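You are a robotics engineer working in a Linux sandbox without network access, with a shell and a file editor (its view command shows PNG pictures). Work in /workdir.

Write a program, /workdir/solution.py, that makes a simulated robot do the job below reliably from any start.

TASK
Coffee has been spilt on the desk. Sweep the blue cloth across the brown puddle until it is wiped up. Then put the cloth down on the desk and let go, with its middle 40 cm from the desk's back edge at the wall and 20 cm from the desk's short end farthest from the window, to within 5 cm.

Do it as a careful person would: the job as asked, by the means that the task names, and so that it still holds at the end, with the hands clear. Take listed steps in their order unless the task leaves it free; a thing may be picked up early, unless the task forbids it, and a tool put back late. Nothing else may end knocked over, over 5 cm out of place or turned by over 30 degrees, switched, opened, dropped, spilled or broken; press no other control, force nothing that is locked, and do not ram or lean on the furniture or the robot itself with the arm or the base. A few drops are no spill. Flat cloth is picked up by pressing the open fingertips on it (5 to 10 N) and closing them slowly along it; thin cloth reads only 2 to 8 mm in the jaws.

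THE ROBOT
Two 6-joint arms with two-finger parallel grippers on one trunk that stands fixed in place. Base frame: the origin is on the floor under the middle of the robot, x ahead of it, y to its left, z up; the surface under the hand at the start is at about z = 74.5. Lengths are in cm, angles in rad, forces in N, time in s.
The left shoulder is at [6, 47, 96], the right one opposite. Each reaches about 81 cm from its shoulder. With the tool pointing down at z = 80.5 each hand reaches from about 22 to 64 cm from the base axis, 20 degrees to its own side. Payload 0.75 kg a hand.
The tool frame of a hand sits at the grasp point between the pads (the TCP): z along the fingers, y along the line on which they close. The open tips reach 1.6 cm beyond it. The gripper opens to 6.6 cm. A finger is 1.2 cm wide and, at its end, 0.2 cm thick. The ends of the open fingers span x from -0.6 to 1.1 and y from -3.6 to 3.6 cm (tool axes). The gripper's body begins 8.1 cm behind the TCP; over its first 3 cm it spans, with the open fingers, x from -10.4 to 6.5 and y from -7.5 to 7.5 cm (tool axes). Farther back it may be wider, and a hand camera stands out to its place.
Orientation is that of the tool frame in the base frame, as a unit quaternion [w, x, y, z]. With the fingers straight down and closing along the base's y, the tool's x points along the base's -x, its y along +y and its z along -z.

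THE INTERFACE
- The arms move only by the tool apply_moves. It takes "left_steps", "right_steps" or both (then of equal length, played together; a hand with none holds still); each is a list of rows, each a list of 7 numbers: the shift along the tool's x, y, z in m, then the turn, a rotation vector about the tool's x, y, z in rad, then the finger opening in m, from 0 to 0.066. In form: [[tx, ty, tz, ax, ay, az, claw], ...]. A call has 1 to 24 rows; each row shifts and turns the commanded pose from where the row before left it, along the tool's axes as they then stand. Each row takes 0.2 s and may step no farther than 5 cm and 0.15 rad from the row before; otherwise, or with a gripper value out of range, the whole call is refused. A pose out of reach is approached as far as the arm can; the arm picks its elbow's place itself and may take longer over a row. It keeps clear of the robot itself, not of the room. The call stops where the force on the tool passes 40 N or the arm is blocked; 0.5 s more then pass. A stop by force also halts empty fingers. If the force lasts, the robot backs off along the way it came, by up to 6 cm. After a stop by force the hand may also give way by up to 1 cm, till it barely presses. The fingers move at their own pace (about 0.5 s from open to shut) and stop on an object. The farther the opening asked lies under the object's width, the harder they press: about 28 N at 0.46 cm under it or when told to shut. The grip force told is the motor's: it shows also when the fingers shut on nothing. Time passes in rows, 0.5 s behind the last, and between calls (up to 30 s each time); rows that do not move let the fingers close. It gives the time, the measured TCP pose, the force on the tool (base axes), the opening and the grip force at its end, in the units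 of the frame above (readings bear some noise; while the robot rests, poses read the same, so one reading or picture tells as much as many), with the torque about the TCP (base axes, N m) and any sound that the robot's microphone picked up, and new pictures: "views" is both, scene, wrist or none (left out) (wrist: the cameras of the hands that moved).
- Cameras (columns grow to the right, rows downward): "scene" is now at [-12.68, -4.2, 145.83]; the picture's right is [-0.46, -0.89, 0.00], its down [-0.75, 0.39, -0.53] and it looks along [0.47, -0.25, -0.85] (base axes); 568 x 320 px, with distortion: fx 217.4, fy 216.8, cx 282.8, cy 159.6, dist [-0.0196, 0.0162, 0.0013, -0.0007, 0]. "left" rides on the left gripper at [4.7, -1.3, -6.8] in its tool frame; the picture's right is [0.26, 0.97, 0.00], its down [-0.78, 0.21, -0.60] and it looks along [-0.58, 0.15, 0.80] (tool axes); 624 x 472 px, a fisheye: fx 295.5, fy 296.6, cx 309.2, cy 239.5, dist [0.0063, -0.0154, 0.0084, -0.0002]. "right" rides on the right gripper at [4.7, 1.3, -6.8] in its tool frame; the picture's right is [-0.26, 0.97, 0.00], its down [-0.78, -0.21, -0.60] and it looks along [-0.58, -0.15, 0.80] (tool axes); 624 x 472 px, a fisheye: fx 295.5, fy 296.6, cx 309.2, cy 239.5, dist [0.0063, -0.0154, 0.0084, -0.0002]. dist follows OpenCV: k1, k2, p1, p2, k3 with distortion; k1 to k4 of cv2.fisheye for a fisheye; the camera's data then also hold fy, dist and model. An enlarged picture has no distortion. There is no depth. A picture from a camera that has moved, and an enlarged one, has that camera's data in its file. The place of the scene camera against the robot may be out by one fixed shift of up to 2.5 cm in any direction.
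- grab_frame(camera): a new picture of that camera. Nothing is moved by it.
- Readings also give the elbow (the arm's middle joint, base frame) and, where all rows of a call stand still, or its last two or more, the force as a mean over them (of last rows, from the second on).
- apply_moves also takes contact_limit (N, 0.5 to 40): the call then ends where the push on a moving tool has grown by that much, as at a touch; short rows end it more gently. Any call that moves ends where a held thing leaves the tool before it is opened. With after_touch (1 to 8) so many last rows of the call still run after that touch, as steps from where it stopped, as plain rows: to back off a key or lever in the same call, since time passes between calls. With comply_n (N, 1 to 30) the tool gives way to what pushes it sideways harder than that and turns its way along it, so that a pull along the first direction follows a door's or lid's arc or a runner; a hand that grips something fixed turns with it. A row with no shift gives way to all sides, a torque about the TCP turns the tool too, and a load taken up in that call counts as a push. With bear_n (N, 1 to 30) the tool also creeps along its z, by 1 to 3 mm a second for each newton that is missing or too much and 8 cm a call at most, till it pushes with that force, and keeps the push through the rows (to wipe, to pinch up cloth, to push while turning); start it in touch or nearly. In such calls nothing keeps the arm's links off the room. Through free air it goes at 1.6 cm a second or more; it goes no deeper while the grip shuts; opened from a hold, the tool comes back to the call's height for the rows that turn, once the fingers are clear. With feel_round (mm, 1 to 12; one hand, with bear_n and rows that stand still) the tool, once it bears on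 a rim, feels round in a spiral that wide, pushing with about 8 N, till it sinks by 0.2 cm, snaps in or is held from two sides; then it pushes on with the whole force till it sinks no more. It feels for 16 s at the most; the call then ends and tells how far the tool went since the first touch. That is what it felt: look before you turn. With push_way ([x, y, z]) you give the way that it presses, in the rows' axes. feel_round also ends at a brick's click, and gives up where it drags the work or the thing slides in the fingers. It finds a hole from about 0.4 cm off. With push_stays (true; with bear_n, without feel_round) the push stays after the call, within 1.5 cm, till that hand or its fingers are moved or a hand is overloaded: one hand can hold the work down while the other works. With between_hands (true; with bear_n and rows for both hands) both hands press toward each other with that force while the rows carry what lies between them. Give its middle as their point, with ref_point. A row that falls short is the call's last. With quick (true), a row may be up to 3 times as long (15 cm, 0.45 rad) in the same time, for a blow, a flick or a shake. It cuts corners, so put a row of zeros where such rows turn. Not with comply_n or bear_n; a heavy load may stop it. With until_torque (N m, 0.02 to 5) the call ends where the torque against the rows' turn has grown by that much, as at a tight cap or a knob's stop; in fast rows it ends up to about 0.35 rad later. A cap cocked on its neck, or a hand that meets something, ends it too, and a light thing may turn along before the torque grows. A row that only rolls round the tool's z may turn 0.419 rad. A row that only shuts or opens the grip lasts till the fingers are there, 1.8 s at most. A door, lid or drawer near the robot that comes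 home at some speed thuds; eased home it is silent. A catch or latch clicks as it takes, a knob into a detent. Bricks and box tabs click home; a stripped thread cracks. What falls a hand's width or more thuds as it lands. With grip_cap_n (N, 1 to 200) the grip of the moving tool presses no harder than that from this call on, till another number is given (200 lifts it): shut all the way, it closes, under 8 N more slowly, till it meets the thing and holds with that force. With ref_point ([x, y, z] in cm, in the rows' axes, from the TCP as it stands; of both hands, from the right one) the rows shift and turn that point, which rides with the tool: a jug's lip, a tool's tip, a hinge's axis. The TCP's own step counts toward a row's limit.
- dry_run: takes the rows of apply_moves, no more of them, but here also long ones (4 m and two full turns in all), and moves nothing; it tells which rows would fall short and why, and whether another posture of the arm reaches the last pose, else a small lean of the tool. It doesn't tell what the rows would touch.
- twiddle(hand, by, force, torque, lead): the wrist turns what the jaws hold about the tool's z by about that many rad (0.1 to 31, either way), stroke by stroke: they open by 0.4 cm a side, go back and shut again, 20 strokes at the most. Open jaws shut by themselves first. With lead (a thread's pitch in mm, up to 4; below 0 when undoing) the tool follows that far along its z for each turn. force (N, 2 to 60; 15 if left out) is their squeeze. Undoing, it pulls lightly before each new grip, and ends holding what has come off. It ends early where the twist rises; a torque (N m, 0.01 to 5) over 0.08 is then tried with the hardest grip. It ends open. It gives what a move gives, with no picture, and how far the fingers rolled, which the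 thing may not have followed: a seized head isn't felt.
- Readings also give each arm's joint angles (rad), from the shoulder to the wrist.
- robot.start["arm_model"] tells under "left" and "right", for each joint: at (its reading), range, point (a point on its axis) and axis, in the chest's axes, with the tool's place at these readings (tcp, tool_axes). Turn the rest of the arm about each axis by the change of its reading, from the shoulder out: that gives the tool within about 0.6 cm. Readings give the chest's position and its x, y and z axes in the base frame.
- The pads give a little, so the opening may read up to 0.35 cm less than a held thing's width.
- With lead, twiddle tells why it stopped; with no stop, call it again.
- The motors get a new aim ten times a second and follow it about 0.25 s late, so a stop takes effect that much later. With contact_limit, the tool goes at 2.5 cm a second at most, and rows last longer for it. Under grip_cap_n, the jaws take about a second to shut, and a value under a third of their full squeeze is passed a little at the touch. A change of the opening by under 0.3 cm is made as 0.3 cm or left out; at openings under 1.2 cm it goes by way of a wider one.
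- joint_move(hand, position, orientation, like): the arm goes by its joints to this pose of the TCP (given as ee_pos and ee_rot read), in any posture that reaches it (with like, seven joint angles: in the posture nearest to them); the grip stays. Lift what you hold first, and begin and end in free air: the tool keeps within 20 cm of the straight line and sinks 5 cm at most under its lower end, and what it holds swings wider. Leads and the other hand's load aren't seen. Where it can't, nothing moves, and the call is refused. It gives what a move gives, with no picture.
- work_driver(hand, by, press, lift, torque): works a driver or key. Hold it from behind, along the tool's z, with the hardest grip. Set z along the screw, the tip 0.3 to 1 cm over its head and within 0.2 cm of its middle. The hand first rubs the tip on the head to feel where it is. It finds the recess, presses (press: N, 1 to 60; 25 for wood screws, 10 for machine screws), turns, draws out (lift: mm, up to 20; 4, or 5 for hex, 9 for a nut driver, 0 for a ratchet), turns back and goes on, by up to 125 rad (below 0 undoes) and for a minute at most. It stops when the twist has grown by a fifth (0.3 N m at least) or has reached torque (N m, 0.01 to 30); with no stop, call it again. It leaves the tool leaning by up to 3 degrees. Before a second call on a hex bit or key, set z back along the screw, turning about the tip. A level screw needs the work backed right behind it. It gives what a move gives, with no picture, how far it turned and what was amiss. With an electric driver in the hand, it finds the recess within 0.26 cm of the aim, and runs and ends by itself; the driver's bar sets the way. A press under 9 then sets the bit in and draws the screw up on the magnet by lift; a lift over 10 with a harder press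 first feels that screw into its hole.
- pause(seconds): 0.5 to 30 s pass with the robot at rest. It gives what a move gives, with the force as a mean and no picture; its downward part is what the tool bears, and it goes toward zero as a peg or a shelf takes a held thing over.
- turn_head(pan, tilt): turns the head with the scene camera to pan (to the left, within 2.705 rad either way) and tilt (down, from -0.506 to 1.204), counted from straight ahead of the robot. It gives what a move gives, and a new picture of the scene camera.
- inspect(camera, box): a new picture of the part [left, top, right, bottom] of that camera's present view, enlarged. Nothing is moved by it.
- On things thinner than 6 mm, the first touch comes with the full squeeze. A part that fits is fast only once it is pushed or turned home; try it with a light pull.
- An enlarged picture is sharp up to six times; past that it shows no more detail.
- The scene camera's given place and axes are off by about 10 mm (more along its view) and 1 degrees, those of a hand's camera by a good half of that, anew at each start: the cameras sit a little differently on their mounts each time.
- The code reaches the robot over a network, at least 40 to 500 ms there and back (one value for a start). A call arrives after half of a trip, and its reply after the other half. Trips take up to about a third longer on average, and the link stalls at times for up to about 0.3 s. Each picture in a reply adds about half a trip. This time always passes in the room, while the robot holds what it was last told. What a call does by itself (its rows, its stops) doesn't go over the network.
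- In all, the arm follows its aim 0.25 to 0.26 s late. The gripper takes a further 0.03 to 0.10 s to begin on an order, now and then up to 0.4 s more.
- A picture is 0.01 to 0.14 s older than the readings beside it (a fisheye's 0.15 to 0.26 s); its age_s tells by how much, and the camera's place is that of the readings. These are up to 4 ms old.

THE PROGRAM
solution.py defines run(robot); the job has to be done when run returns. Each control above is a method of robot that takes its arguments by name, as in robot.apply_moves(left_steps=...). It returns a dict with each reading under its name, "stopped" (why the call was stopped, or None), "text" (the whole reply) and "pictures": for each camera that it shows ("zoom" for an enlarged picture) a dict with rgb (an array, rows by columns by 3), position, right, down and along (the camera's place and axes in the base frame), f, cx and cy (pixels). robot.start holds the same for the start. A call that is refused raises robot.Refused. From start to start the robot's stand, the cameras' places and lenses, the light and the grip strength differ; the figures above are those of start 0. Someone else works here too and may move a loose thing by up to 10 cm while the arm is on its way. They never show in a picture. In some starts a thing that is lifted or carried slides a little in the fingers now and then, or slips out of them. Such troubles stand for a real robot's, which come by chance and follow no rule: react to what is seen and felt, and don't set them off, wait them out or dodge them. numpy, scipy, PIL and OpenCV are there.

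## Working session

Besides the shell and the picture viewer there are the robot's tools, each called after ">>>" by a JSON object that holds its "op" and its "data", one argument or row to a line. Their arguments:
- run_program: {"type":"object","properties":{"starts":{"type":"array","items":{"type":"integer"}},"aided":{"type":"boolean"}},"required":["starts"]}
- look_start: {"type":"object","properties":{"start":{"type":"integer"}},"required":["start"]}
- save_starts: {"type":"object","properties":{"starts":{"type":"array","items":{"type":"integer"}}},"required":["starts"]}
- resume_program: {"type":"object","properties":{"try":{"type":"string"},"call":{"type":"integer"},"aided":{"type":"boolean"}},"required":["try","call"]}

Start 0 reads:
time_s: 0.0
left_ee_pos: [32.03, 15.12, 101.95]
left_ee_rot: [-0.003, 0.001, 1.0, 0.005]
left_ft_force: [0.0, -0.2, -0.2]
left_torque: [0.01, 0.02, -0.03]
left_grip_width: 6.6
left_finger_force: 0.0
left_joint angles: [0.887, 0.19, 0.0, 1.463, 0.0, 1.503, 0.883]
left_elbow: [13.3, 38.1, 124.29]
right_ee_pos: [36.37, -20.58, 99.12]
right_ee_rot: [-0.004, 0.0, 1.0, -0.002]
right_ft_force: [-0.1, 0.2, 0.4]
right_torque: [-0.02, 0.01, 0.01]
right_grip_width: 6.6
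right_finger_force: 0.1
right_joint angles: [0.716, 0.171, 0.0, 1.583, 0.002, 1.398, 0.714]
right_elbow: [14.3, -39.8, 124.59]
chest position: [0.02, 0.01, 95.99]
chest axes: [[1.0, -0.0002, 0.0], [0.0002, 1.0, 0.0], [0.0, 0.0, 1.0]]
head pan, tilt: [-0.483, 1.009]
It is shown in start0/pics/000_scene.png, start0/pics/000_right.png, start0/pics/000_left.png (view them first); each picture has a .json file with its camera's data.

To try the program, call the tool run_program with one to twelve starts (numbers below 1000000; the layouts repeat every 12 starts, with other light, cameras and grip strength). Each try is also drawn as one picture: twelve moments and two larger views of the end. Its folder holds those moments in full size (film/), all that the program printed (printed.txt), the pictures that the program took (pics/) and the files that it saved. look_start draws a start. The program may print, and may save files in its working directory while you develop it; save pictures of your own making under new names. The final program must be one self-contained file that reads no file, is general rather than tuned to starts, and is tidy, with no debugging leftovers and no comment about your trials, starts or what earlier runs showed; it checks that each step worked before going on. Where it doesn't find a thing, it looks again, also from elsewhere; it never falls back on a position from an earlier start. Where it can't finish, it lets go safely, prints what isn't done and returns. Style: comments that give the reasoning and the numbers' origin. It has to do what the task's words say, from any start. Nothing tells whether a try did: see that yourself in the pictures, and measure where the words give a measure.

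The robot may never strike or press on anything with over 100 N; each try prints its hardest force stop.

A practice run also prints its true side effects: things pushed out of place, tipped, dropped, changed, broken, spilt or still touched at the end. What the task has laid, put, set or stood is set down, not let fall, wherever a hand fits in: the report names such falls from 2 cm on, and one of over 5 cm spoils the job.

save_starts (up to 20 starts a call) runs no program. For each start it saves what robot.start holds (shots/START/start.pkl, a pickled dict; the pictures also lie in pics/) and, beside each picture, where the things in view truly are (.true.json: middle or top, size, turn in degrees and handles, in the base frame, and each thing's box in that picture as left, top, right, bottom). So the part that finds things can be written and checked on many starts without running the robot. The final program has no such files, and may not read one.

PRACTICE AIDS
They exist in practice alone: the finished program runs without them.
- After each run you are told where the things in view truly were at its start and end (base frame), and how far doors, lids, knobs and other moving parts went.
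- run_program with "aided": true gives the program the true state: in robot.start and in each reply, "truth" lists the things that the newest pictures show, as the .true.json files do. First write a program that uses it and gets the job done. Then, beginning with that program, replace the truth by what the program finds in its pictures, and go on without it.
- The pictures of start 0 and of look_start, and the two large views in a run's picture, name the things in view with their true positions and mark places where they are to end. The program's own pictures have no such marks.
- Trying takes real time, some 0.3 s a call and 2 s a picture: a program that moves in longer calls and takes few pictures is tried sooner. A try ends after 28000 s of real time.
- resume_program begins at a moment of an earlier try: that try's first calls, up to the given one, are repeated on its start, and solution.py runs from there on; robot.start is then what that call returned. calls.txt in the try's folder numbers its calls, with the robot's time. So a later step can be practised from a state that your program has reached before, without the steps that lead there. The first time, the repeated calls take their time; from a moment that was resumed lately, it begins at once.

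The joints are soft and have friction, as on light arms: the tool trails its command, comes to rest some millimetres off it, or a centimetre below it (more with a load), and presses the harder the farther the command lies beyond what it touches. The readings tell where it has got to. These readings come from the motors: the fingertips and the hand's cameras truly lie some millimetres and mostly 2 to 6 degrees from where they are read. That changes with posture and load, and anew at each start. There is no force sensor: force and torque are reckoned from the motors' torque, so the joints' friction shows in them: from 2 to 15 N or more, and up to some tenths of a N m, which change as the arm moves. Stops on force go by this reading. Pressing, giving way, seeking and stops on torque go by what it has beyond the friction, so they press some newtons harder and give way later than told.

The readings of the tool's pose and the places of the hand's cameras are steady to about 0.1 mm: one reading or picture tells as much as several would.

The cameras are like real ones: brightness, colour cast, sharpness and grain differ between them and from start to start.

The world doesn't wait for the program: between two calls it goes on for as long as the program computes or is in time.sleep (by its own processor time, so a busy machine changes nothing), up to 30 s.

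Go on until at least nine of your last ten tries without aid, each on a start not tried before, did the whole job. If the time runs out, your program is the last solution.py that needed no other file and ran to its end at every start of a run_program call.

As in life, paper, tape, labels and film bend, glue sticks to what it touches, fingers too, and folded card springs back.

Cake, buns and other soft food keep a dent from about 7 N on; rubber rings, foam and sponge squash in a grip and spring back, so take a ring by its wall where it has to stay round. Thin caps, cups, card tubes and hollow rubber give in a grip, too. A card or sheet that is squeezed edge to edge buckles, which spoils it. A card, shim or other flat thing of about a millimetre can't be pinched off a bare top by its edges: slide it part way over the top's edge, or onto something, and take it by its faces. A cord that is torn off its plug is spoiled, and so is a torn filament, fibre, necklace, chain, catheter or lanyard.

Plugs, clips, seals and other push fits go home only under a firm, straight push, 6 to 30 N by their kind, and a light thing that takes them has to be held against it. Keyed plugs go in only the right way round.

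```bash
cd /workdir; ls -laR . | head -50; cat start0/pics/*.json; nproc; free -g; python3 -c "import cv2, scipy, numpy; print(cv2.__version__, scipy.__version__, numpy.__version__)"
```

```text
.:
total 16
drwxr-xr-x  4 agent agent 4096 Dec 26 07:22 .
drwxr-xr-x 22 root  root  4096 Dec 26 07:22 ..
drwxr-xr-x  2 agent agent 4096 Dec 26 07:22 pics
drwxr-xr-x  3 agent agent 4096 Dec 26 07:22 start0

./pics:
total 8
drwxr-xr-x 2 agent agent 4096 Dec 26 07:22 .
drwxr-xr-x 4 agent agent 4096 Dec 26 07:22 ..

./start0:
total 12
drwxr-xr-x 3 agent agent 4096 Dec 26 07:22 .
drwxr-xr-x 4 agent agent 4096 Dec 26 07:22 ..
drwxr-xr-x 2 agent agent 4096 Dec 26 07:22 pics

./start0/pics:
total 1044
drwxr-xr-x 2 agent agent   4096 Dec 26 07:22 .
drwxr-xr-x 3 agent agent   4096 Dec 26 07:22 ..
-rw-r--r-- 1 agent agent    272 Jan  1  1970 000_left.json
-rw-r--r-- 1 agent agent 343466 Jan  1  1970 000_left.png
-rw-r--r-- 1 agent agent    276 Jan  1  1970 000_right.json
-rw-r--r-- 1 agent agent 395171 Jan  1  1970 000_right.png
-rw-r--r-- 1 agent agent    274 Jan  1  1970 000_scene.json
-rw-r--r-- 1 agent agent 303301 Jan  1  1970 000_scene.png
{"position": [27.37, 13.85, 108.68], "right": [-0.2539, 0.9672, 0.0113], "down": [0.7804, 0.1979, 0.5931], "along": [0.5715, 0.1594, -0.805], "f": 295.5, "cx": 309.2, "cy": 239.5, "fy": 296.6, "dist": [0.0063, -0.0154, 0.0084, -0.0002], "model": "fisheye", "age_s": 0.179}{"position": [31.68, -19.22, 105.94], "right": [0.2558, 0.9667, -0.0077], "down": [0.7804, -0.2018, 0.5918], "along": [0.5706, -0.1574, -0.8061], "f": 295.5, "cx": 309.2, "cy": 239.5, "fy": 296.6, "dist": [0.0063, -0.0154, 0.0084, -0.0002], "model": "fisheye", "age_s": 0.204}{"position": [-12.68, -4.2, 145.83], "right": [-0.4646, -0.8855, 0.0], "down": [-0.7491, 0.393, -0.5332], "along":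 [0.4722, -0.2477, -0.846], "f": 217.4, "cx": 282.8, "cy": 159.6, "fy": 216.8, "dist": [-0.0196, 0.0162, 0.0013, -0.0007, 0], "model": "radial", "age_s": 0.032}2
               total        used        free      shared  buff/cache   available
Mem:               3           0           3           0           0           3
Swap:              0           0           0
4.12.0 1.16.1 2.3.5
```

View /workdir/start0/pics/000_scene.png

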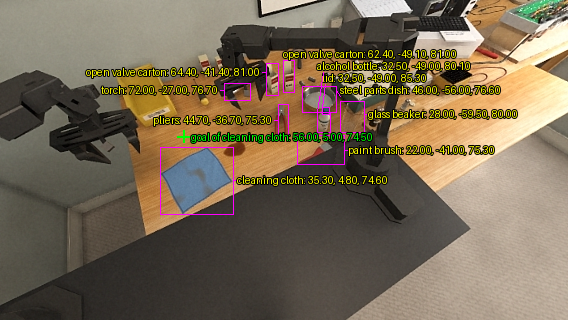

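View /workdir/start0/pics/000_right.png

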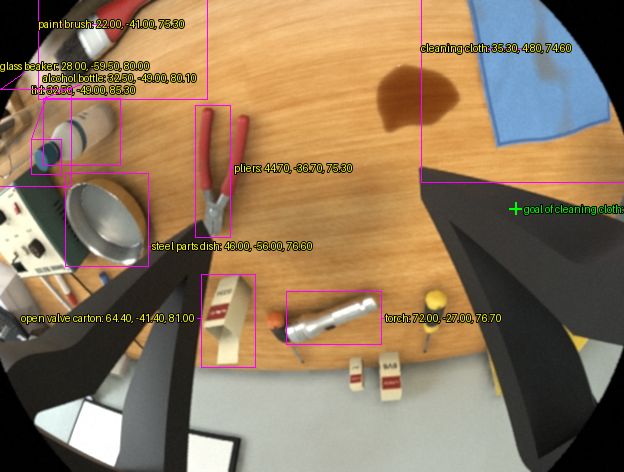

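View /workdir/start0/pics/000_left.png

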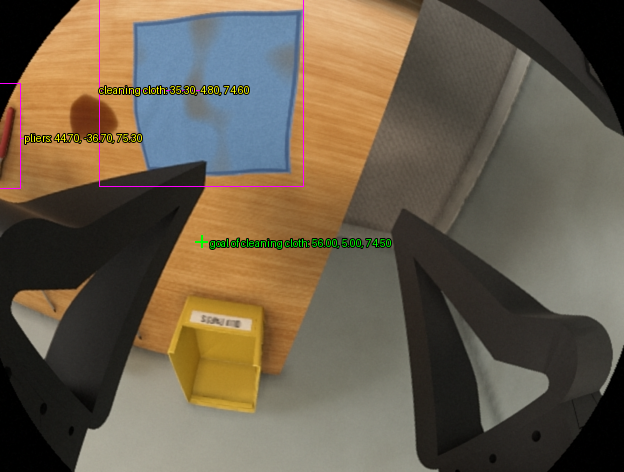

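>>> {"op": "save_starts", "data": {
  "starts": [0,1,2,3,4,5,6,7,8,9,10,11,12,13,14,15,16,17,18,19]
}}

```text
shots/0: start.pkl, pics/000_scene.true.json, pics/000_right.true.json, pics/000_left.true.json
shots/1: start.pkl, pics/000_scene.true.json, pics/000_right.true.json, pics/000_left.true.json
shots/2: start.pkl, pics/000_scene.true.json, pics/000_right.true.json, pics/000_left.true.json
shots/3: start.pkl, pics/000_scene.true.json, pics/000_right.true.json, pics/000_left.true.json
shots/4: start.pkl, pics/000_scene.true.json, pics/000_right.true.json, pics/000_left.true.json
shots/5: start.pkl, pics/000_scene.true.json, pics/000_right.true.json, pics/000_left.true.json
shots/6: start.pkl, pics/000_scene.true.json, pics/000_right.true.json, pics/000_left.true.json
shots/7: start.pkl, pics/000_scene.true.json, pics/000_right.true.json, pics/000_left.true.json
shots/8: start.pkl, pics/000_scene.true.json, pics/000_right.true.json, pics/000_left.true.json
shots/9: start.pkl, pics/000_scene.true.json, pics/000_right.true.json, pics/000_left.true.json
shots/10: start.pkl, pics/000_scene.true.json, pics/000_right.true.json, pics/000_left.true.json
shots/11: start.pkl, pics/000_scene.true.json, pics/000_right.true.json, pics/000_left.true.json
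shots/12: start.pkl, pics/000_scene.true.json, pics/000_right.true.json, pics/000_left.true.json
shots/13: start.pkl, pics/000_scene.true.json, pics/000_right.true.json, pics/000_left.true.json
shots/14: start.pkl, pics/000_scene.true.json, pics/000_right.true.json, pics/000_left.true.json
shots/15: start.pkl, pics/000_scene.true.json, pics/000_right.true.json, pics/000_left.true.json
shots/16: start.pkl, pics/000_scene.true.json, pics/000_right.true.json, pics/000_left.true.json
shots/17: start.pkl, pics/000_scene.true.json, pics/000_right.true.json, pics/000_left.true.json
shots/18: start.pkl, pics/000_scene.true.json, pics/000_right.true.json, pics/000_left.true.json
shots/19: start.pkl, pics/000_scene.true.json, pics/000_right.true.json, pics/000_left.true.json
```

>>> {"op": "look_start", "data": {
  "start": 1
}}

```text
time_s: 0.0
left_ee_pos: [36.72, 27.85, 102.0]
left_ee_rot: [-0.003, 0.0, 1.0, 0.004]
left_ft_force: [0.0, -0.1, 1.3]
left_torque: [0.02, 0.01, -0.02]
left_grip_width: 6.59
left_finger_force: 0.0
left_joint angles: [0.559, 0.023, 0.0, 1.677, -0.002, 1.452, 0.557]
left_elbow: [11.61, 43.49, 125.9]
right_ee_pos: [28.24, -6.53, 101.54]
right_ee_rot: [-0.003, 0.0, 1.0, -0.005]
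right_ft_force: [0.1, -0.3, 0.0]
right_torque: [0.03, -0.04, -0.01]
right_grip_width: 6.59
right_finger_force: 0.0
right_joint angles: [1.068, 0.37, 0.0, 1.21, 0.0, 1.573, 1.068]
right_elbow: [13.89, -32.61, 121.81]
chest position: [-0.01, 0.0, 96.0]
chest axes: [[1.0, -0.0002, 0.0], [0.0002, 1.0, 0.0], [0.0, 0.0, 1.0]]
head pan, tilt: [0.045, 0.888]
pictures: runs/002_start1/pics/000_scene.png, runs/002_start1/pics/000_right.png, runs/002_start1/pics/000_left.png
```

```bash
cd /workdir; ls shots/0 shots/0/pics; cat shots/0/pics/000_scene.true.json; echo; python3 -c "
import pickle
s=pickle.load(open('shots/0/start.pkl','rb'))
for k,v in s.items():
    if k=='pictures':
        for c,p in v.items(): print(c,{a:(b if a!='rgb' else b.shape) for a,b in p.items()})
    else: print(k,repr(v))
"
```

```text
shots/0:
pics
start.pkl

shots/0/pics:
000_left.json
000_left.png
000_left.true.json
000_right.json
000_right.png
000_right.true.json
000_scene.json
000_scene.png
000_scene.true.json
{"time_s": 0.0, "things": [{"name": "cleaning cloth", "centre": [35.3, 4.8, 74.6], "corners": [[46.5, -3.0, 74.6], [43.0, 16.4, 74.6], [23.4, 12.9, 74.6], [26.9, -6.5, 74.6]], "top_z": 74.7, "own_corners": [[23.4, 12.9, 74.6], [26.9, -6.5, 74.6], [46.5, -3.0, 74.6], [43.0, 16.4, 74.6]], "lies_open": 1.0, "box": [160, 147, 233, 214]}, {"name": "desk end", "top": [55.0, -13.5, 74.5], "size": [75.0, 74.0], "yaw": -90.0}, {"name": "pliers", "centre": [44.7, -36.7, 75.3], "size": [17.3, 4.0, 1.6], "yaw": -28.0, "tilt": 1, "foot_top_z": [74.3, 76.2], "handles": [[41.5, -34.2, 75.2]], "box": [278, 104, 288, 135]}, {"name": "lid", "centre": [32.5, -49.0, 85.3], "size": [2.6, 2.6, 1.6], "yaw": -80.0, "tilt": 0, "foot_top_z": [84.5, 86.1], "box": [322, 107, 329, 114]}, {"name": "alcohol bottle", "centre":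 [32.5, -49.0, 80.1], "size": [4.4, 4.4, 11.3], "yaw": -80.0, "tilt": 0, "foot_top_z": [74.5, 85.8], "box": [317, 112, 330, 132]}, {"name": "paint brush", "centre": [22.0, -41.0, 75.3], "size": [22.0, 5.1, 1.7], "yaw": -82.0, "tilt": 0, "foot_top_z": [74.5, 76.2], "handles": [[21.1, -34.6, 75.3]], "box": [297, 135, 344, 164]}, {"name": "open valve carton", "centre": [64.4, -41.4, 81.0], "size": [4.0, 4.9, 13.0], "yaw": -79.0, "tilt": 0, "foot_top_z": [74.5, 87.5], "box": [266, 63, 278, 95]}, {"name": "torch", "centre": [72.0, -27.0, 76.7], "size": [16.7, 4.4, 4.4], "yaw": -69.0, "tilt": 0, "foot_top_z": [74.5, 78.9], "handles": [[71.1, -24.9, 76.3]], "box": [224, 83, 250, 100]}, {"name": "open valve carton", "centre": [62.4, -49.1, 81.0], "size": [4.0, 4.9, 13.0], "yaw": -104.0, "tilt": 0, "foot_top_z": [74.5, 87.5], "box": [283, 60, 294, 92]}, {"name": "steel parts dish", "centre": [46.0, -56.0, 76.6], "size": [15.0, 14.6, 4.2], "yaw": -90.0, "tilt": 0, "foot_top_z": [74.5, 78.7], "box": [302, 86, 336, 112]}, {"name": "glass beaker", "centre": [28.0, -59.5, 80.0], "size": [7.2, 7.0, 11.0], "yaw": -90.0, "tilt": 0, "foot_top_z": [74.5, 85.5], "box": [340, 101, 364, 132]}]}
stopped None
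text 'time_s: 0.0\nleft_ee_pos: [32.03, 15.12, 101.95]\nleft_ee_rot: [-0.003, 0.001, 1.0, 0.005]\nleft_ft_force: [0.0, -0.2, -0.2]\nleft_torque: [0.01, 0.02, -0.03]\nleft_grip_width: 6.6\nleft_finger_force: 0.0\nleft_joint angles: [0.887, 0.19, 0.0, 1.463, 0.0, 1.503, 0.883]\nleft_elbow: [13.3, 38.1, 124.29]\nright_ee_pos: [36.37, -20.58, 99.12]\nright_ee_rot: [-0.004, 0.0, 1.0, -0.002]\nright_ft_force: [-0.1, 0.2, 0.4]\nright_torque: [-0.02, 0.01, 0.01]\nright_grip_width: 6.6\nright_finger_force: 0.1\nright_joint angles: [0.716, 0.171, 0.0, 1.583, 0.002, 1.398, 0.714]\nright_elbow: [14.3, -39.8, 124.59]\nchest position: [0.02, 0.01, 95.99]\nchest axes: [[1.0, -0.0002, 0.0], [0.0002, 1.0, 0.0], [0.0, 0.0, 1.0]]\nhead pan, tilt: [-0.483, 1.009]'
time_s 0.0
left_ee_pos [32.03, 15.12, 101.95]
left_ee_rot [-0.003, 0.001, 1.0, 0.005]
left_ft_force [0.0, -0.2, -0.2]
left_torque [0.01, 0.02, -0.03]
left_grip_width 6.6
left_finger_force 0.0
left_joint angles [0.887, 0.19, 0.0, 1.463, 0.0, 1.503, 0.883]
left_elbow [13.3, 38.1, 124.29]
right_ee_pos [36.37, -20.58, 99.12]
right_ee_rot [-0.004, 0.0, 1.0, -0.002]
right_ft_force [-0.1, 0.2, 0.4]
right_torque [-0.02, 0.01, 0.01]
right_grip_width 6.6
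right_finger_force 0.1
right_joint angles [0.716, 0.171, 0.0, 1.583, 0.002, 1.398, 0.714]
right_elbow [14.3, -39.8, 124.59]
chest position [0.02, 0.01, 95.99]
chest axes [[1.0, -0.0002, 0.0], [0.0002, 1.0, 0.0], [0.0, 0.0, 1.0]]
head pan, tilt [-0.483, 1.009]
scene {'position': array([-12.68,  -4.2 , 145.83]), 'right': array([-0.4646, -0.8855,  0.    ]), 'down': array([-0.7491,  0.393 , -0.5332]), 'along': array([ 0.4722, -0.2477, -0.846 ]), 'f': 217.4, 'cx': 282.8, 'cy': 159.6, 'fy': 216.8, 'dist': array([-0.0196,  0.0162,  0.0013, -0.0007,  0.    ]), 'model': 'radial', 'age_s': 0.032, 'rgb': (320, 568, 3)}
right {'position': array([ 31.68, -19.22, 105.94]), 'right': array([ 0.2558,  0.9667, -0.0077]), 'down': array([ 0.7804, -0.2018,  0.5918]), 'along': array([ 0.5706, -0.1574, -0.8061]), 'f': 295.5, 'cx': 309.2, 'cy': 239.5, 'fy': 296.6, 'dist': array([ 0.0063, -0.0154,  0.0084, -0.0002]), 'model': 'fisheye', 'age_s': 0.204, 'rgb': (472, 624, 3)}
left {'position': array([ 27.37,  13.85, 108.68]), 'right': array([-0.2539,  0.9672,  0.0113]), 'down': array([0.7804, 0.1979, 0.5931]), 'along': array([ 0.5715,  0.1594, -0.805 ]), 'f': 295.5, 'cx': 309.2, 'cy': 239.5, 'fy': 296.6, 'dist': array([ 0.0063, -0.0154,  0.0084, -0.0002]), 'model': 'fisheye', 'age_s': 0.179, 'rgb': (472, 624, 3)}
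arm_model {'left': {'at': [0.8861, 0.18972, 0.0, 1.46224, 0.0, 1.5029, 0.88331], 'range': [[-3.05433, 3.05433], [-1.81514, 1.22173], [0.0, 0.0], [0.03491, 3.10669], [-3.05433, 3.05433], [-1.8326, 2.19911], [-3.05433, 3.05433]], 'point': [[6.0, 47.0, -4.81], [6.0, 47.0, 0.0], [6.0, 47.0, 0.0], [13.28, 38.09, 28.34], [25.88, 22.65, 26.72], [32.19, 14.93, 25.91], [32.1, 15.03, 15.43]], 'axis': [[0.0, 0.0, -1.0], [0.7746, 0.6324, 0.0], [0.0, 0.0, 0.0], [0.7746, 0.6324, 0.0], [-0.6304, 0.7721, 0.0811], [0.7746, 0.6324, 0.0001], [0.0083, -0.0103, 0.9999]], 'slides': [False, False, False, False, False, False, False], 'tcp': [32.03, 15.13, 5.93], 'tool_axes': [[-1.0, 0.0019, 0.0076], [0.002, 0.9999, 0.0103], [-0.0075, 0.0103, -0.9999]]}, 'right': {'at': [0.71506, 0.17087, 0.0, 1.58319, 0.00244, 1.39836, 0.71367], 'range': [[-3.05433, 3.05433], [-1.81514, 1.22173], [0.0, 0.0], [0.03491, 3.10669], [-3.05433, 3.05433], [-1.8326, 2.19911], [-3.05433, 3.05433]], 'point': [[6.0, -47.0, -4.8], [6.0, -47.0, 0.0], [6.0, -47.0, 0.0], [14.28, -39.81, 28.55], [29.13, -26.91, 24.91], [36.55, -20.46, 23.08], [36.45, -20.52, 12.61]], 'axis': [[0.0, 0.0, 1.0], [-0.6557, 0.755, 0.0], [0.0, 0.0, 0.0], [-0.6557, 0.755, 0.0], [0.7424, 0.6447, -0.1822], [-0.6554, 0.7553, 0.0024], [-0.0097, -0.0052, -0.9999]], 'slides': [False, False, False, False, False, False, False], 'tcp': [36.37, -20.57, 3.11], 'tool_axes': [[-1.0, -0.0002, 0.0089], [-0.0003, 1.0, -0.0052], [-0.0089, -0.0052, -0.9999]]}}
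```

```bash
cd /workdir; mkdir -p dev; python3 -c "
import cv2,numpy as np
ims=[cv2.imread(f'shots/{i}/pics/000_scene.png') for i in range(12)]
for i,m in enumerate(ims): cv2.putText(m,str(i),(5,25),0,1,(0,255,0),2)
cv2.imwrite('dev/scenes.png',np.vstack([np.hstack(ims[r*3:r*3+3]) for r in range(4)]))
"
```

```text
(no output)
```

View /workdir/dev/scenes.png

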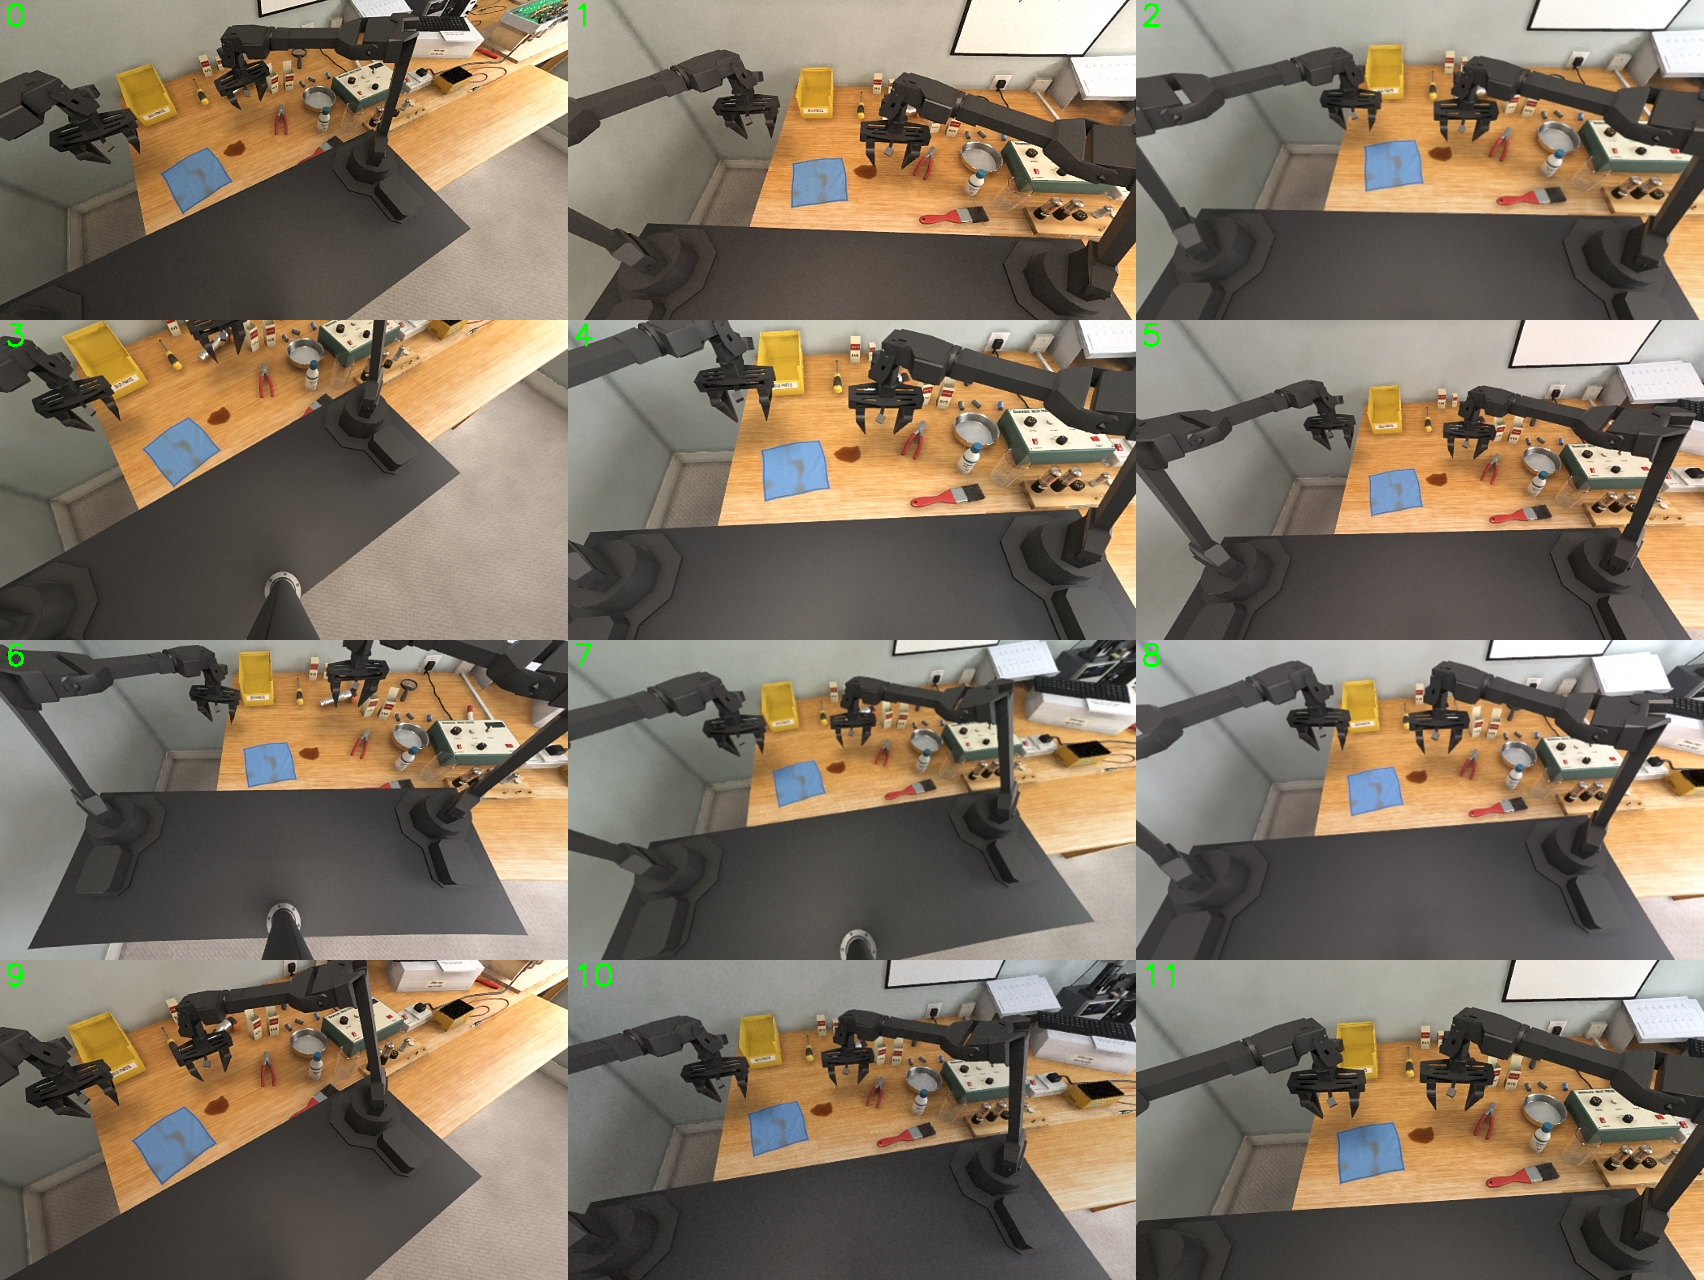

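```bash
cd /workdir; python3 -c "
import json,pickle
for i in range(20):
    s=pickle.load(open(f'shots/{i}/start.pkl','rb'))
    T={}
    for c in ['scene','left','right']:
        for t in json.load(open(f'shots/{i}/pics/000_{c}.true.json'))['things']:
            T[t['name']]=t
    print(i,'cloth',T['cleaning cloth']['centre'],T['cleaning cloth']['corners'][0][:2],'desk',T.get('desk end'),'pliers',T.get('pliers',{}).get('centre'))
    p=s['pictures']['scene']
    print('   ',s['left_ee_pos'],s['right_ee_pos'],p['position'],p['f'],s['head pan, tilt'], s['chest position'],s['pictures']['left']['f'])
    if i<2: print(list(T))
"
```

```text
0 cloth [35.3, 4.8, 74.6] [46.5, -3.0] desk {'name': 'desk end', 'top': [55.0, -13.5, 74.5], 'size': [75.0, 74.0], 'yaw': -90.0} pliers [44.7, -36.7, 75.3]
    [32.03, 15.12, 101.95] [36.37, -20.58, 99.12] [-12.68  -4.2  145.83] 217.4 [-0.483, 1.009] [0.02, 0.01, 95.99] 295.5
['cleaning cloth', 'desk end', 'pliers', 'lid', 'alcohol bottle', 'paint brush', 'open valve carton', 'torch', 'steel parts dish', 'glass beaker']
1 cloth [40.3, 14.8, 74.6] [51.5, 7.0] desk {'name': 'desk end', 'top': [60.0, -3.5, 74.5], 'size': [75.0, 74.0], 'yaw': -90.0} pliers [49.7, -26.7, 75.3]
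    [36.72, 27.85, 102.0] [28.24, -6.53, 101.54] [-10.56   0.46 146.98] 237.0 [0.045, 0.888] [-0.01, 0.0, 96.0] 295.5
['cleaning cloth', 'desk end', 'paint brush', 'lid', 'pliers', 'alcohol bottle']
2 cloth [40.3, 9.8, 74.6] [51.5, 2.0] desk {'name': 'desk end', 'top': [60.0, -8.5, 74.5], 'size': [75.0, 74.0], 'yaw': -90.0} pliers [49.7, -31.7, 75.3]
    [38.05, 17.37, 96.14] [33.6, -11.05, 97.52] [-10.94   0.25 146.55] 245.9 [0.026, 0.932] [-0.0, 0.0, 95.99] 295.5
3 cloth [35.3, 4.8, 74.6] [46.5, -3.0] desk {'name': 'desk end', 'top': [55.0, -13.5, 74.5], 'size': [75.0, 74.0], 'yaw': -90.0} pliers [44.7, -36.7, 75.3]
    [40.99, 16.48, 93.36] [41.22, -21.83, 96.41] [-14.89  -3.99 144.28] 223.6 [-0.6, 1.201] [0.01, -0.0, 95.98] 295.5
4 cloth [40.3, 14.8, 74.6] [51.5, 7.0] desk {'name': 'desk end', 'top': [60.0, -3.5, 74.5], 'size': [75.0, 74.0], 'yaw': -90.0} pliers [49.7, -26.7, 75.3]
    [36.91, 19.72, 101.11] [33.95, -9.92, 99.13] [-11.92  -0.46 145.59] 268.6 [-0.052, 1.035] [0.01, -0.0, 96.01] 295.5
5 cloth [40.3, 9.8, 74.6] [51.5, 2.0] desk {'name': 'desk end', 'top': [60.0, -8.5, 74.5], 'size': [75.0, 74.0], 'yaw': -90.0} pliers [49.7, -31.7, 75.3]
    [44.21, 26.21, 95.84] [39.04, -14.95, 95.57] [-10.72  -0.23 146.8 ] 224.6 [-0.023, 0.908] [-0.01, -0.01, 96.0] 295.5
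6 cloth [35.3, 4.8, 74.6] [46.5, -3.0] desk {'name': 'desk end', 'top': [55.0, -13.5, 74.5], 'size': [75.0, 74.0], 'yaw': -90.0} pliers [44.7, -36.7, 75.3]
    [41.99, 20.41, 92.2] [36.76, -19.92, 102.46] [-12.88   0.   144.8 ] 198.8 [0.0, 1.129] [-0.01, 0.02, 95.99] 295.5
7 cloth [40.3, 14.8, 74.6] [51.5, 7.0] desk {'name': 'desk end', 'top': [60.0, -3.5, 74.5], 'size': [75.0, 74.0], 'yaw': -90.0} pliers [49.7, -26.7, 75.3]
    [34.56, 23.57, 100.37] [40.71, -9.33, 92.72] [-12.1   -1.35 145.52] 198.1 [-0.157, 1.044] [-0.02, 0.01, 96.01] 295.5
8 cloth [40.3, 9.8, 74.6] [51.5, 2.0] desk {'name': 'desk end', 'top': [60.0, -8.5, 74.5], 'size': [75.0, 74.0], 'yaw': -90.0} pliers [49.7, -31.7, 75.3]
    [37.76, 18.02, 100.33] [33.44, -11.56, 101.0] [-11.59  -0.92 145.93] 220.3 [-0.099, 0.997] [0.01, 0.0, 96.0] 295.5
9 cloth [35.3, 4.8, 74.6] [46.5, -3.0] desk {'name': 'desk end', 'top': [55.0, -13.5, 74.5], 'size': [75.0, 74.0], 'yaw': -90.0} pliers [44.7, -36.7, 75.3]
    [39.53, 13.68, 96.56] [39.02, -14.75, 92.07] [-13.21  -4.8  145.69] 242.6 [-0.569, 1.025] [0.01, 0.01, 95.99] 295.5
10 cloth [40.3, 14.8, 74.6] [51.5, 7.0] desk {'name': 'desk end', 'top': [60.0, -3.5, 74.5], 'size': [75.0, 74.0], 'yaw': -90.0} pliers [49.7, -26.7, 75.3]
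    [36.01, 21.23, 97.9] [39.95, -12.17, 94.05] [-11.31  -1.66 146.29] 227.4 [-0.175, 0.958] [-0.0, 0.01, 96.0] 295.5
11 cloth [40.3, 9.8, 74.6] [51.5, 2.0] desk {'name': 'desk end', 'top': [60.0, -8.5, 74.5], 'size': [75.0, 74.0], 'yaw': -90.0} pliers [49.7, -31.7, 75.3]
    [32.81, 13.39, 101.19] [32.85, -13.21, 102.38] [-10.54  -0.68 147.03] 268.5 [-0.066, 0.883] [0.01, 0.0, 95.99] 295.5
12 cloth [35.3, 4.8, 74.6] [46.5, -3.0] desk {'name': 'desk end', 'top': [55.0, -13.5, 74.5], 'size': [75.0, 74.0], 'yaw': -90.0} pliers [44.7, -36.7, 75.3]
    [43.35, 18.74, 92.21] [49.03, -28.53, 93.07] [-11.82  -2.1  145.9 ] 255.7 [-0.232, 1.0] [-0.02, -0.01, 95.98] 295.5
13 cloth [40.3, 14.8, 74.6] [51.5, 7.0] desk {'name': 'desk end', 'top': [60.0, -3.5, 74.5], 'size': [75.0, 74.0], 'yaw': -90.0} pliers [49.7, -26.7, 75.3]
    [43.88, 33.09, 93.19] [34.98, -5.46, 97.56] [-10.71  -0.83 146.84] 267.2 [-0.084, 0.902] [0.01, -0.01, 96.0] 295.5
14 cloth [40.3, 9.8, 74.6] [51.5, 2.0] desk {'name': 'desk end', 'top': [60.0, -8.5, 74.5], 'size': [75.0, 74.0], 'yaw': -90.0} pliers [49.7, -31.7, 75.3]
    [38.29, 22.23, 97.33] [40.34, -10.78, 95.27] [-13.83  -3.37 144.69] 194.4 [-0.456, 1.145] [0.0, 0.01, 95.99] 295.5
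15 cloth [35.3, 4.8, 74.6] [46.5, -3.0] desk {'name': 'desk end', 'top': [55.0, -13.5, 74.5], 'size': [75.0, 74.0], 'yaw': -90.0} pliers [44.7, -36.7, 75.3]
    [37.25, 18.93, 93.63] [36.44, -20.59, 102.59] [-11.62  -3.87 146.67] 246.5 [-0.403, 0.92] [0.01, 0.01, 96.0] 295.5
16 cloth [40.3, 14.8, 74.6] [51.5, 7.0] desk {'name': 'desk end', 'top': [60.0, -3.5, 74.5], 'size': [75.0, 74.0], 'yaw': -90.0} pliers [49.7, -26.7, 75.3]
    [36.21, 20.93, 102.54] [28.67, -3.8, 89.93] [-12.83  -1.52 144.96] 217.5 [-0.19, 1.11] [0.01, -0.0, 96.01] 295.5
17 cloth [40.3, 9.8, 74.6] [51.5, 2.0] desk {'name': 'desk end', 'top': [60.0, -8.5, 74.5], 'size': [75.0, 74.0], 'yaw': -90.0} pliers [49.7, -31.7, 75.3]
    [47.46, 30.97, 97.93] [32.42, -14.37, 101.22] [ -9.96   0.92 147.79] 210.2 [0.086, 0.81] [-0.0, 0.01, 96.02] 295.5
18 cloth [35.3, 4.8, 74.6] [46.5, -3.0] desk {'name': 'desk end', 'top': [55.0, -13.5, 74.5], 'size': [75.0, 74.0], 'yaw': -90.0} pliers [44.7, -36.7, 75.3]
    [33.86, 10.3, 100.57] [36.85, -19.79, 102.05] [-14.71  -3.7  144.28] 233.0 [-0.553, 1.201] [-0.01, -0.03, 96.0] 295.5
19 cloth [40.3, 14.8, 74.6] [51.5, 7.0] desk {'name': 'desk end', 'top': [60.0, -3.5, 74.5], 'size': [75.0, 74.0], 'yaw': -90.0} pliers [49.7, -26.7, 75.3]
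    [46.85, 35.13, 99.38] [28.29, -6.25, 95.86] [-10.58  -2.44 147.3 ] 226.4 [-0.237, 0.857] [-0.0, 0.01, 96.0] 295.5
```

View /workdir/runs/002_start1/pics/000_scene.png

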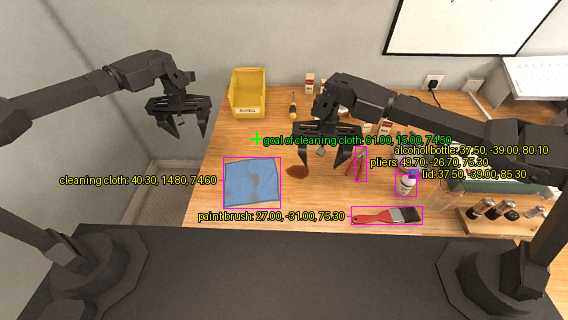

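```bash
cd /workdir; cat > dev/cam.py <<'E'
import numpy as np, cv2, json, pickle
def project(p, P):
    P=np.asarray(P,float); d=P-np.asarray(p['position'])
    x=d@np.asarray(p['right']); y=d@np.asarray(p['down']); z=d@np.asarray(p['along'])
    fy=p.get('fy',p['f']); k=p.get('dist'); 
    if p.get('model')=='fisheye':
        r=np.hypot(x,y)+1e-9; th=np.arctan2(r,z)
        td=th*(1+k[0]*th**2+k[1]*th**4+k[2]*th**6+k[3]*th**8)
        u=x/r*td; v=y/r*td; ok=th<1.3
    else:
        ok=z>1e-3; z=np.where(ok,z,1); u=x/z; v=y/z
        if k is not None:
            r2=u*u+v*v; ok=ok&(r2<4); g=1+k[0]*r2+k[1]*r2**2+k[4]*r2**3
            u,v=u*g+2*k[2]*u*v+k[3]*(r2+2*u*u), v*g+k[2]*(r2+2*v*v)+2*k[3]*u*v
    return np.stack([p['cx']+p['f']*u,p['cy']+fy*v],-1),ok
def top(p,x0=10,x1=110,y0=-50,y1=50,res=0.2,z=74.5):
    xs=np.arange(x1,x0,-res); ys=np.arange(y1,y0,-res)
    X,Y=np.meshgrid(xs,ys,indexing='ij')
    uv,ok=project(p,np.stack([X,Y,np.full_like(X,z)],-1))
    uv[~ok]=-10
    return cv2.remap(np.ascontiguousarray(p['rgb']),uv[...,0].astype('f4'),uv[...,1].astype('f4'),cv2.INTER_LINEAR)
def grid(im,x0=10,x1=110,y0=-50,y1=50,res=0.2,step=10):
    im=im.copy()
    for x in range(int(x0),int(x1)+1):
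        if x%step==0:
            r=int(round((x1-x)/res)); cv2.line(im,(0,r),(im.shape[1],r),(0,255,0),1); cv2.putText(im,str(x),(2,r-2),0,.4,(255,255,0),1)
    for y in range(int(y0),int(y1)+1):
        if y%step==0:
            c=int(round((y1-y)/res)); cv2.line(im,(c,0),(c,im.shape[0]),(0,255,0),1); cv2.putText(im,str(y),(c+2,12),0,.4,(255,255,0),1)
    return im
def load(png):
    p=json.load(open(png[:-4]+'.json')); p['rgb']=cv2.imread(png)[...,::-1].copy(); return p
def save(n,im): cv2.imwrite(n,np.ascontiguousarray(im[...,::-1]))
E
cd dev; python3 -c "
from cam import *
rows=[]
for i in [0,1,2]:
    s=pickle.load(open(f'../shots/{i}/start.pkl','rb'))
    rows.append(np.hstack([grid(top(s['pictures'][c])) for c in ['scene','left','right']]))
save('top.png',np.vstack(rows))
"
```

```text
(no output)
```

View /workdir/dev/top.png

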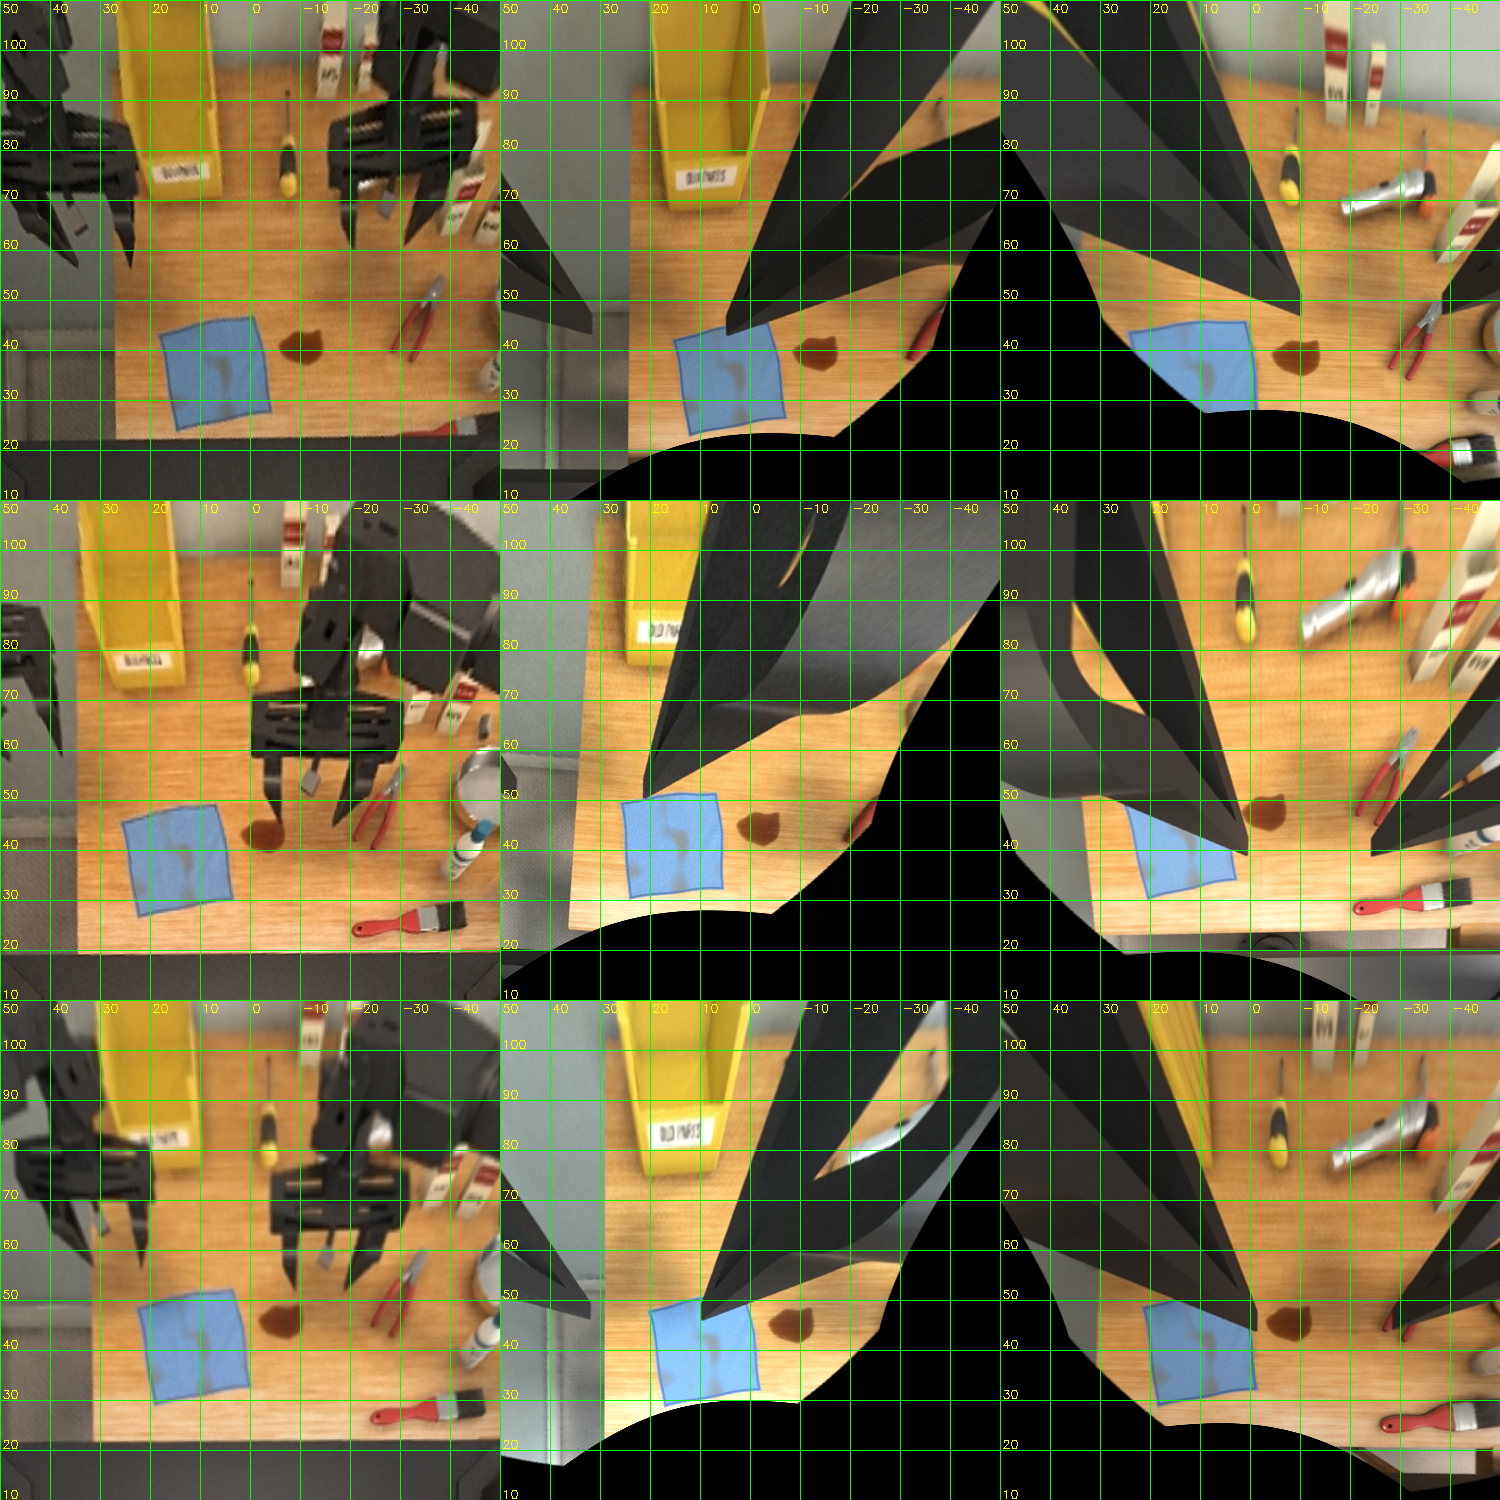

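```bash
cd /workdir; cat > dev/lib.py <<'E'
import numpy as np, cv2
from scipy.spatial.transform import Rotation as Rot
np.set_printoptions(precision=2, suppress=True, linewidth=160)
DESK=74.5
SH={'left':np.array([6.,47,96]),'right':np.array([6.,-47,96])}
def quat2R(q): return Rot.from_quat([q[1],q[2],q[3],q[0]]).as_matrix()
def R2quat(R):
    q=Rot.from_matrix(R).as_quat(); return [float(q[3]),float(q[0]),float(q[1]),float(q[2])]
def lean(phi,th):
    u=np.array([np.cos(phi),np.sin(phi),0]); z=np.sin(th)*u-np.cos(th)*np.array([0,0,1.]); y=np.array([-u[1],u[0],0])
    return np.stack([np.cross(y,z),y,z],1)
def radial(hand,p):
    d=np.asarray(p)[:2]-SH[hand][:2]; return np.arctan2(d[1],d[0])
class B:
    def __init__(s,robot):
        s.r=robot; s.last=robot.start; s.st=dict(robot.start); s.grip={h:(0.066 if robot.start[h+'_grip_width']>3 else 0.0) for h in SH}
    def upd(s,o,tag='',hand=None):
        s.last=o; s.st.update(o)
        if hand:
            R=quat2R(o[hand+'_ee_rot'])
            print(f"[{tag}] t={o['time_s']} p={o[hand+'_ee_pos']} z={R[:,2]} y={R[:,1]} F={o[hand+'_ft_force']} w={o[hand+'_grip_width']} g={o[hand+'_finger_force']} stop={o['stopped']}")
        for t in (o.get('truth') or []):
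            if isinstance(t,dict) and 'cloth' in t.get('name',''): print('    truth',t)
        return o
    def pose(s,h): return np.array(s.st[h+'_ee_pos'],float),quat2R(s.st[h+'_ee_rot'])
    def rows(s,h,way,step=3.0,turn=0.12,grip=None,start=None):
        p,R=start or s.pose(h); out=[]
        if grip is not None: s.grip[h]=grip
        for q,Q in way:
            q=np.asarray(q,float); Q=R if Q is None else Q
            rv=Rot.from_matrix(R.T@Q).as_rotvec()
            n=max(1,int(np.ceil(max(np.linalg.norm(q-p)/step,np.linalg.norm(rv)/turn))))
            d=(q-p)/n; dR=Rot.from_rotvec(rv/n).as_matrix()
            for i in range(n):
                out.append([float(v) for v in [*(R.T@d/100),*(rv/n),s.grip[h]]]); R=R@dR
            p=q
        return out
    def play(s,h,rows,tag='',**k):
        for i in range(0,len(rows),24):
            kk=dict(k)
            if i+24<len(rows): kk.pop('views',None)
            o=s.upd(s.r.apply_moves(**{h+'_steps':rows[i:i+24]},**kk),tag,h)
            if o['stopped']: break
        return o
    def go(s,h,p,R=None,tag='go',step=3.0,grip=None,**k):
        return s.play(h,s.rows(h,[(p,R)],step=step,grip=grip),tag+f' ->{np.round(p,1)}',**k)
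E
cat > dev/e1.py <<'E'
def run(robot):
    b=B(robot)
    print(robot.start['truth'])
    c=[t for t in robot.start['truth'] if 'cloth' in t['name']][0]['centre']
    b.go('right',[30,-42,105],lean(0,0))
    b.go('left',[30,42,105],lean(0,0))
    b.upd(robot.turn_head(pan=0,tilt=0.8))
    h='left'; R=lean(radial(h,c),0)
    o=b.go(h,[c[0],c[1],86],R,views='both')
    print(o['text'])
    b.play(h,[[0,0,0,0,0,0,.066]]*3,'still')
    b.play(h,[[0,0,0,0,0,0,.066]]*3,'still')
    b.go(h,[c[0],c[1],78.5],R)
    o=b.go(h,[c[0],c[1],73],R,step=.5,contact_limit=4,views='both')
    print(o['text'])
    o=b.play(h,[[0,0,0,0,0,0,.066]]*6,'bear',bear_n=7)
    print(o['text'])
    o=b.play(h,[[0,0,0,0,0,0,float(w)] for w in np.linspace(.062,0,16)]+[[0,0,0,0,0,0,0]]*3,'pinch',bear_n=7,views='both')
    print(o['text'])
    b.grip[h]=0
    p,_=b.pose(h)
    b.go(h,p+[0,0,1.5],views='both')
    q=np.array([45,-2,p[2]+1.5])
    o=b.go(h,q,lean(radial(h,q),np.radians(25)),step=1.5,views='both')
    print(o['text'])
    o=b.go(h,p+[0,0,1.5],R,step=1.5,views='both')
    o=b.go(h,p+[0,0,20],R,step=1.5,views='both')
    print(o['text'])
E
cat dev/lib.py dev/e1.py > solution.py
```

```text
(no output)
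```

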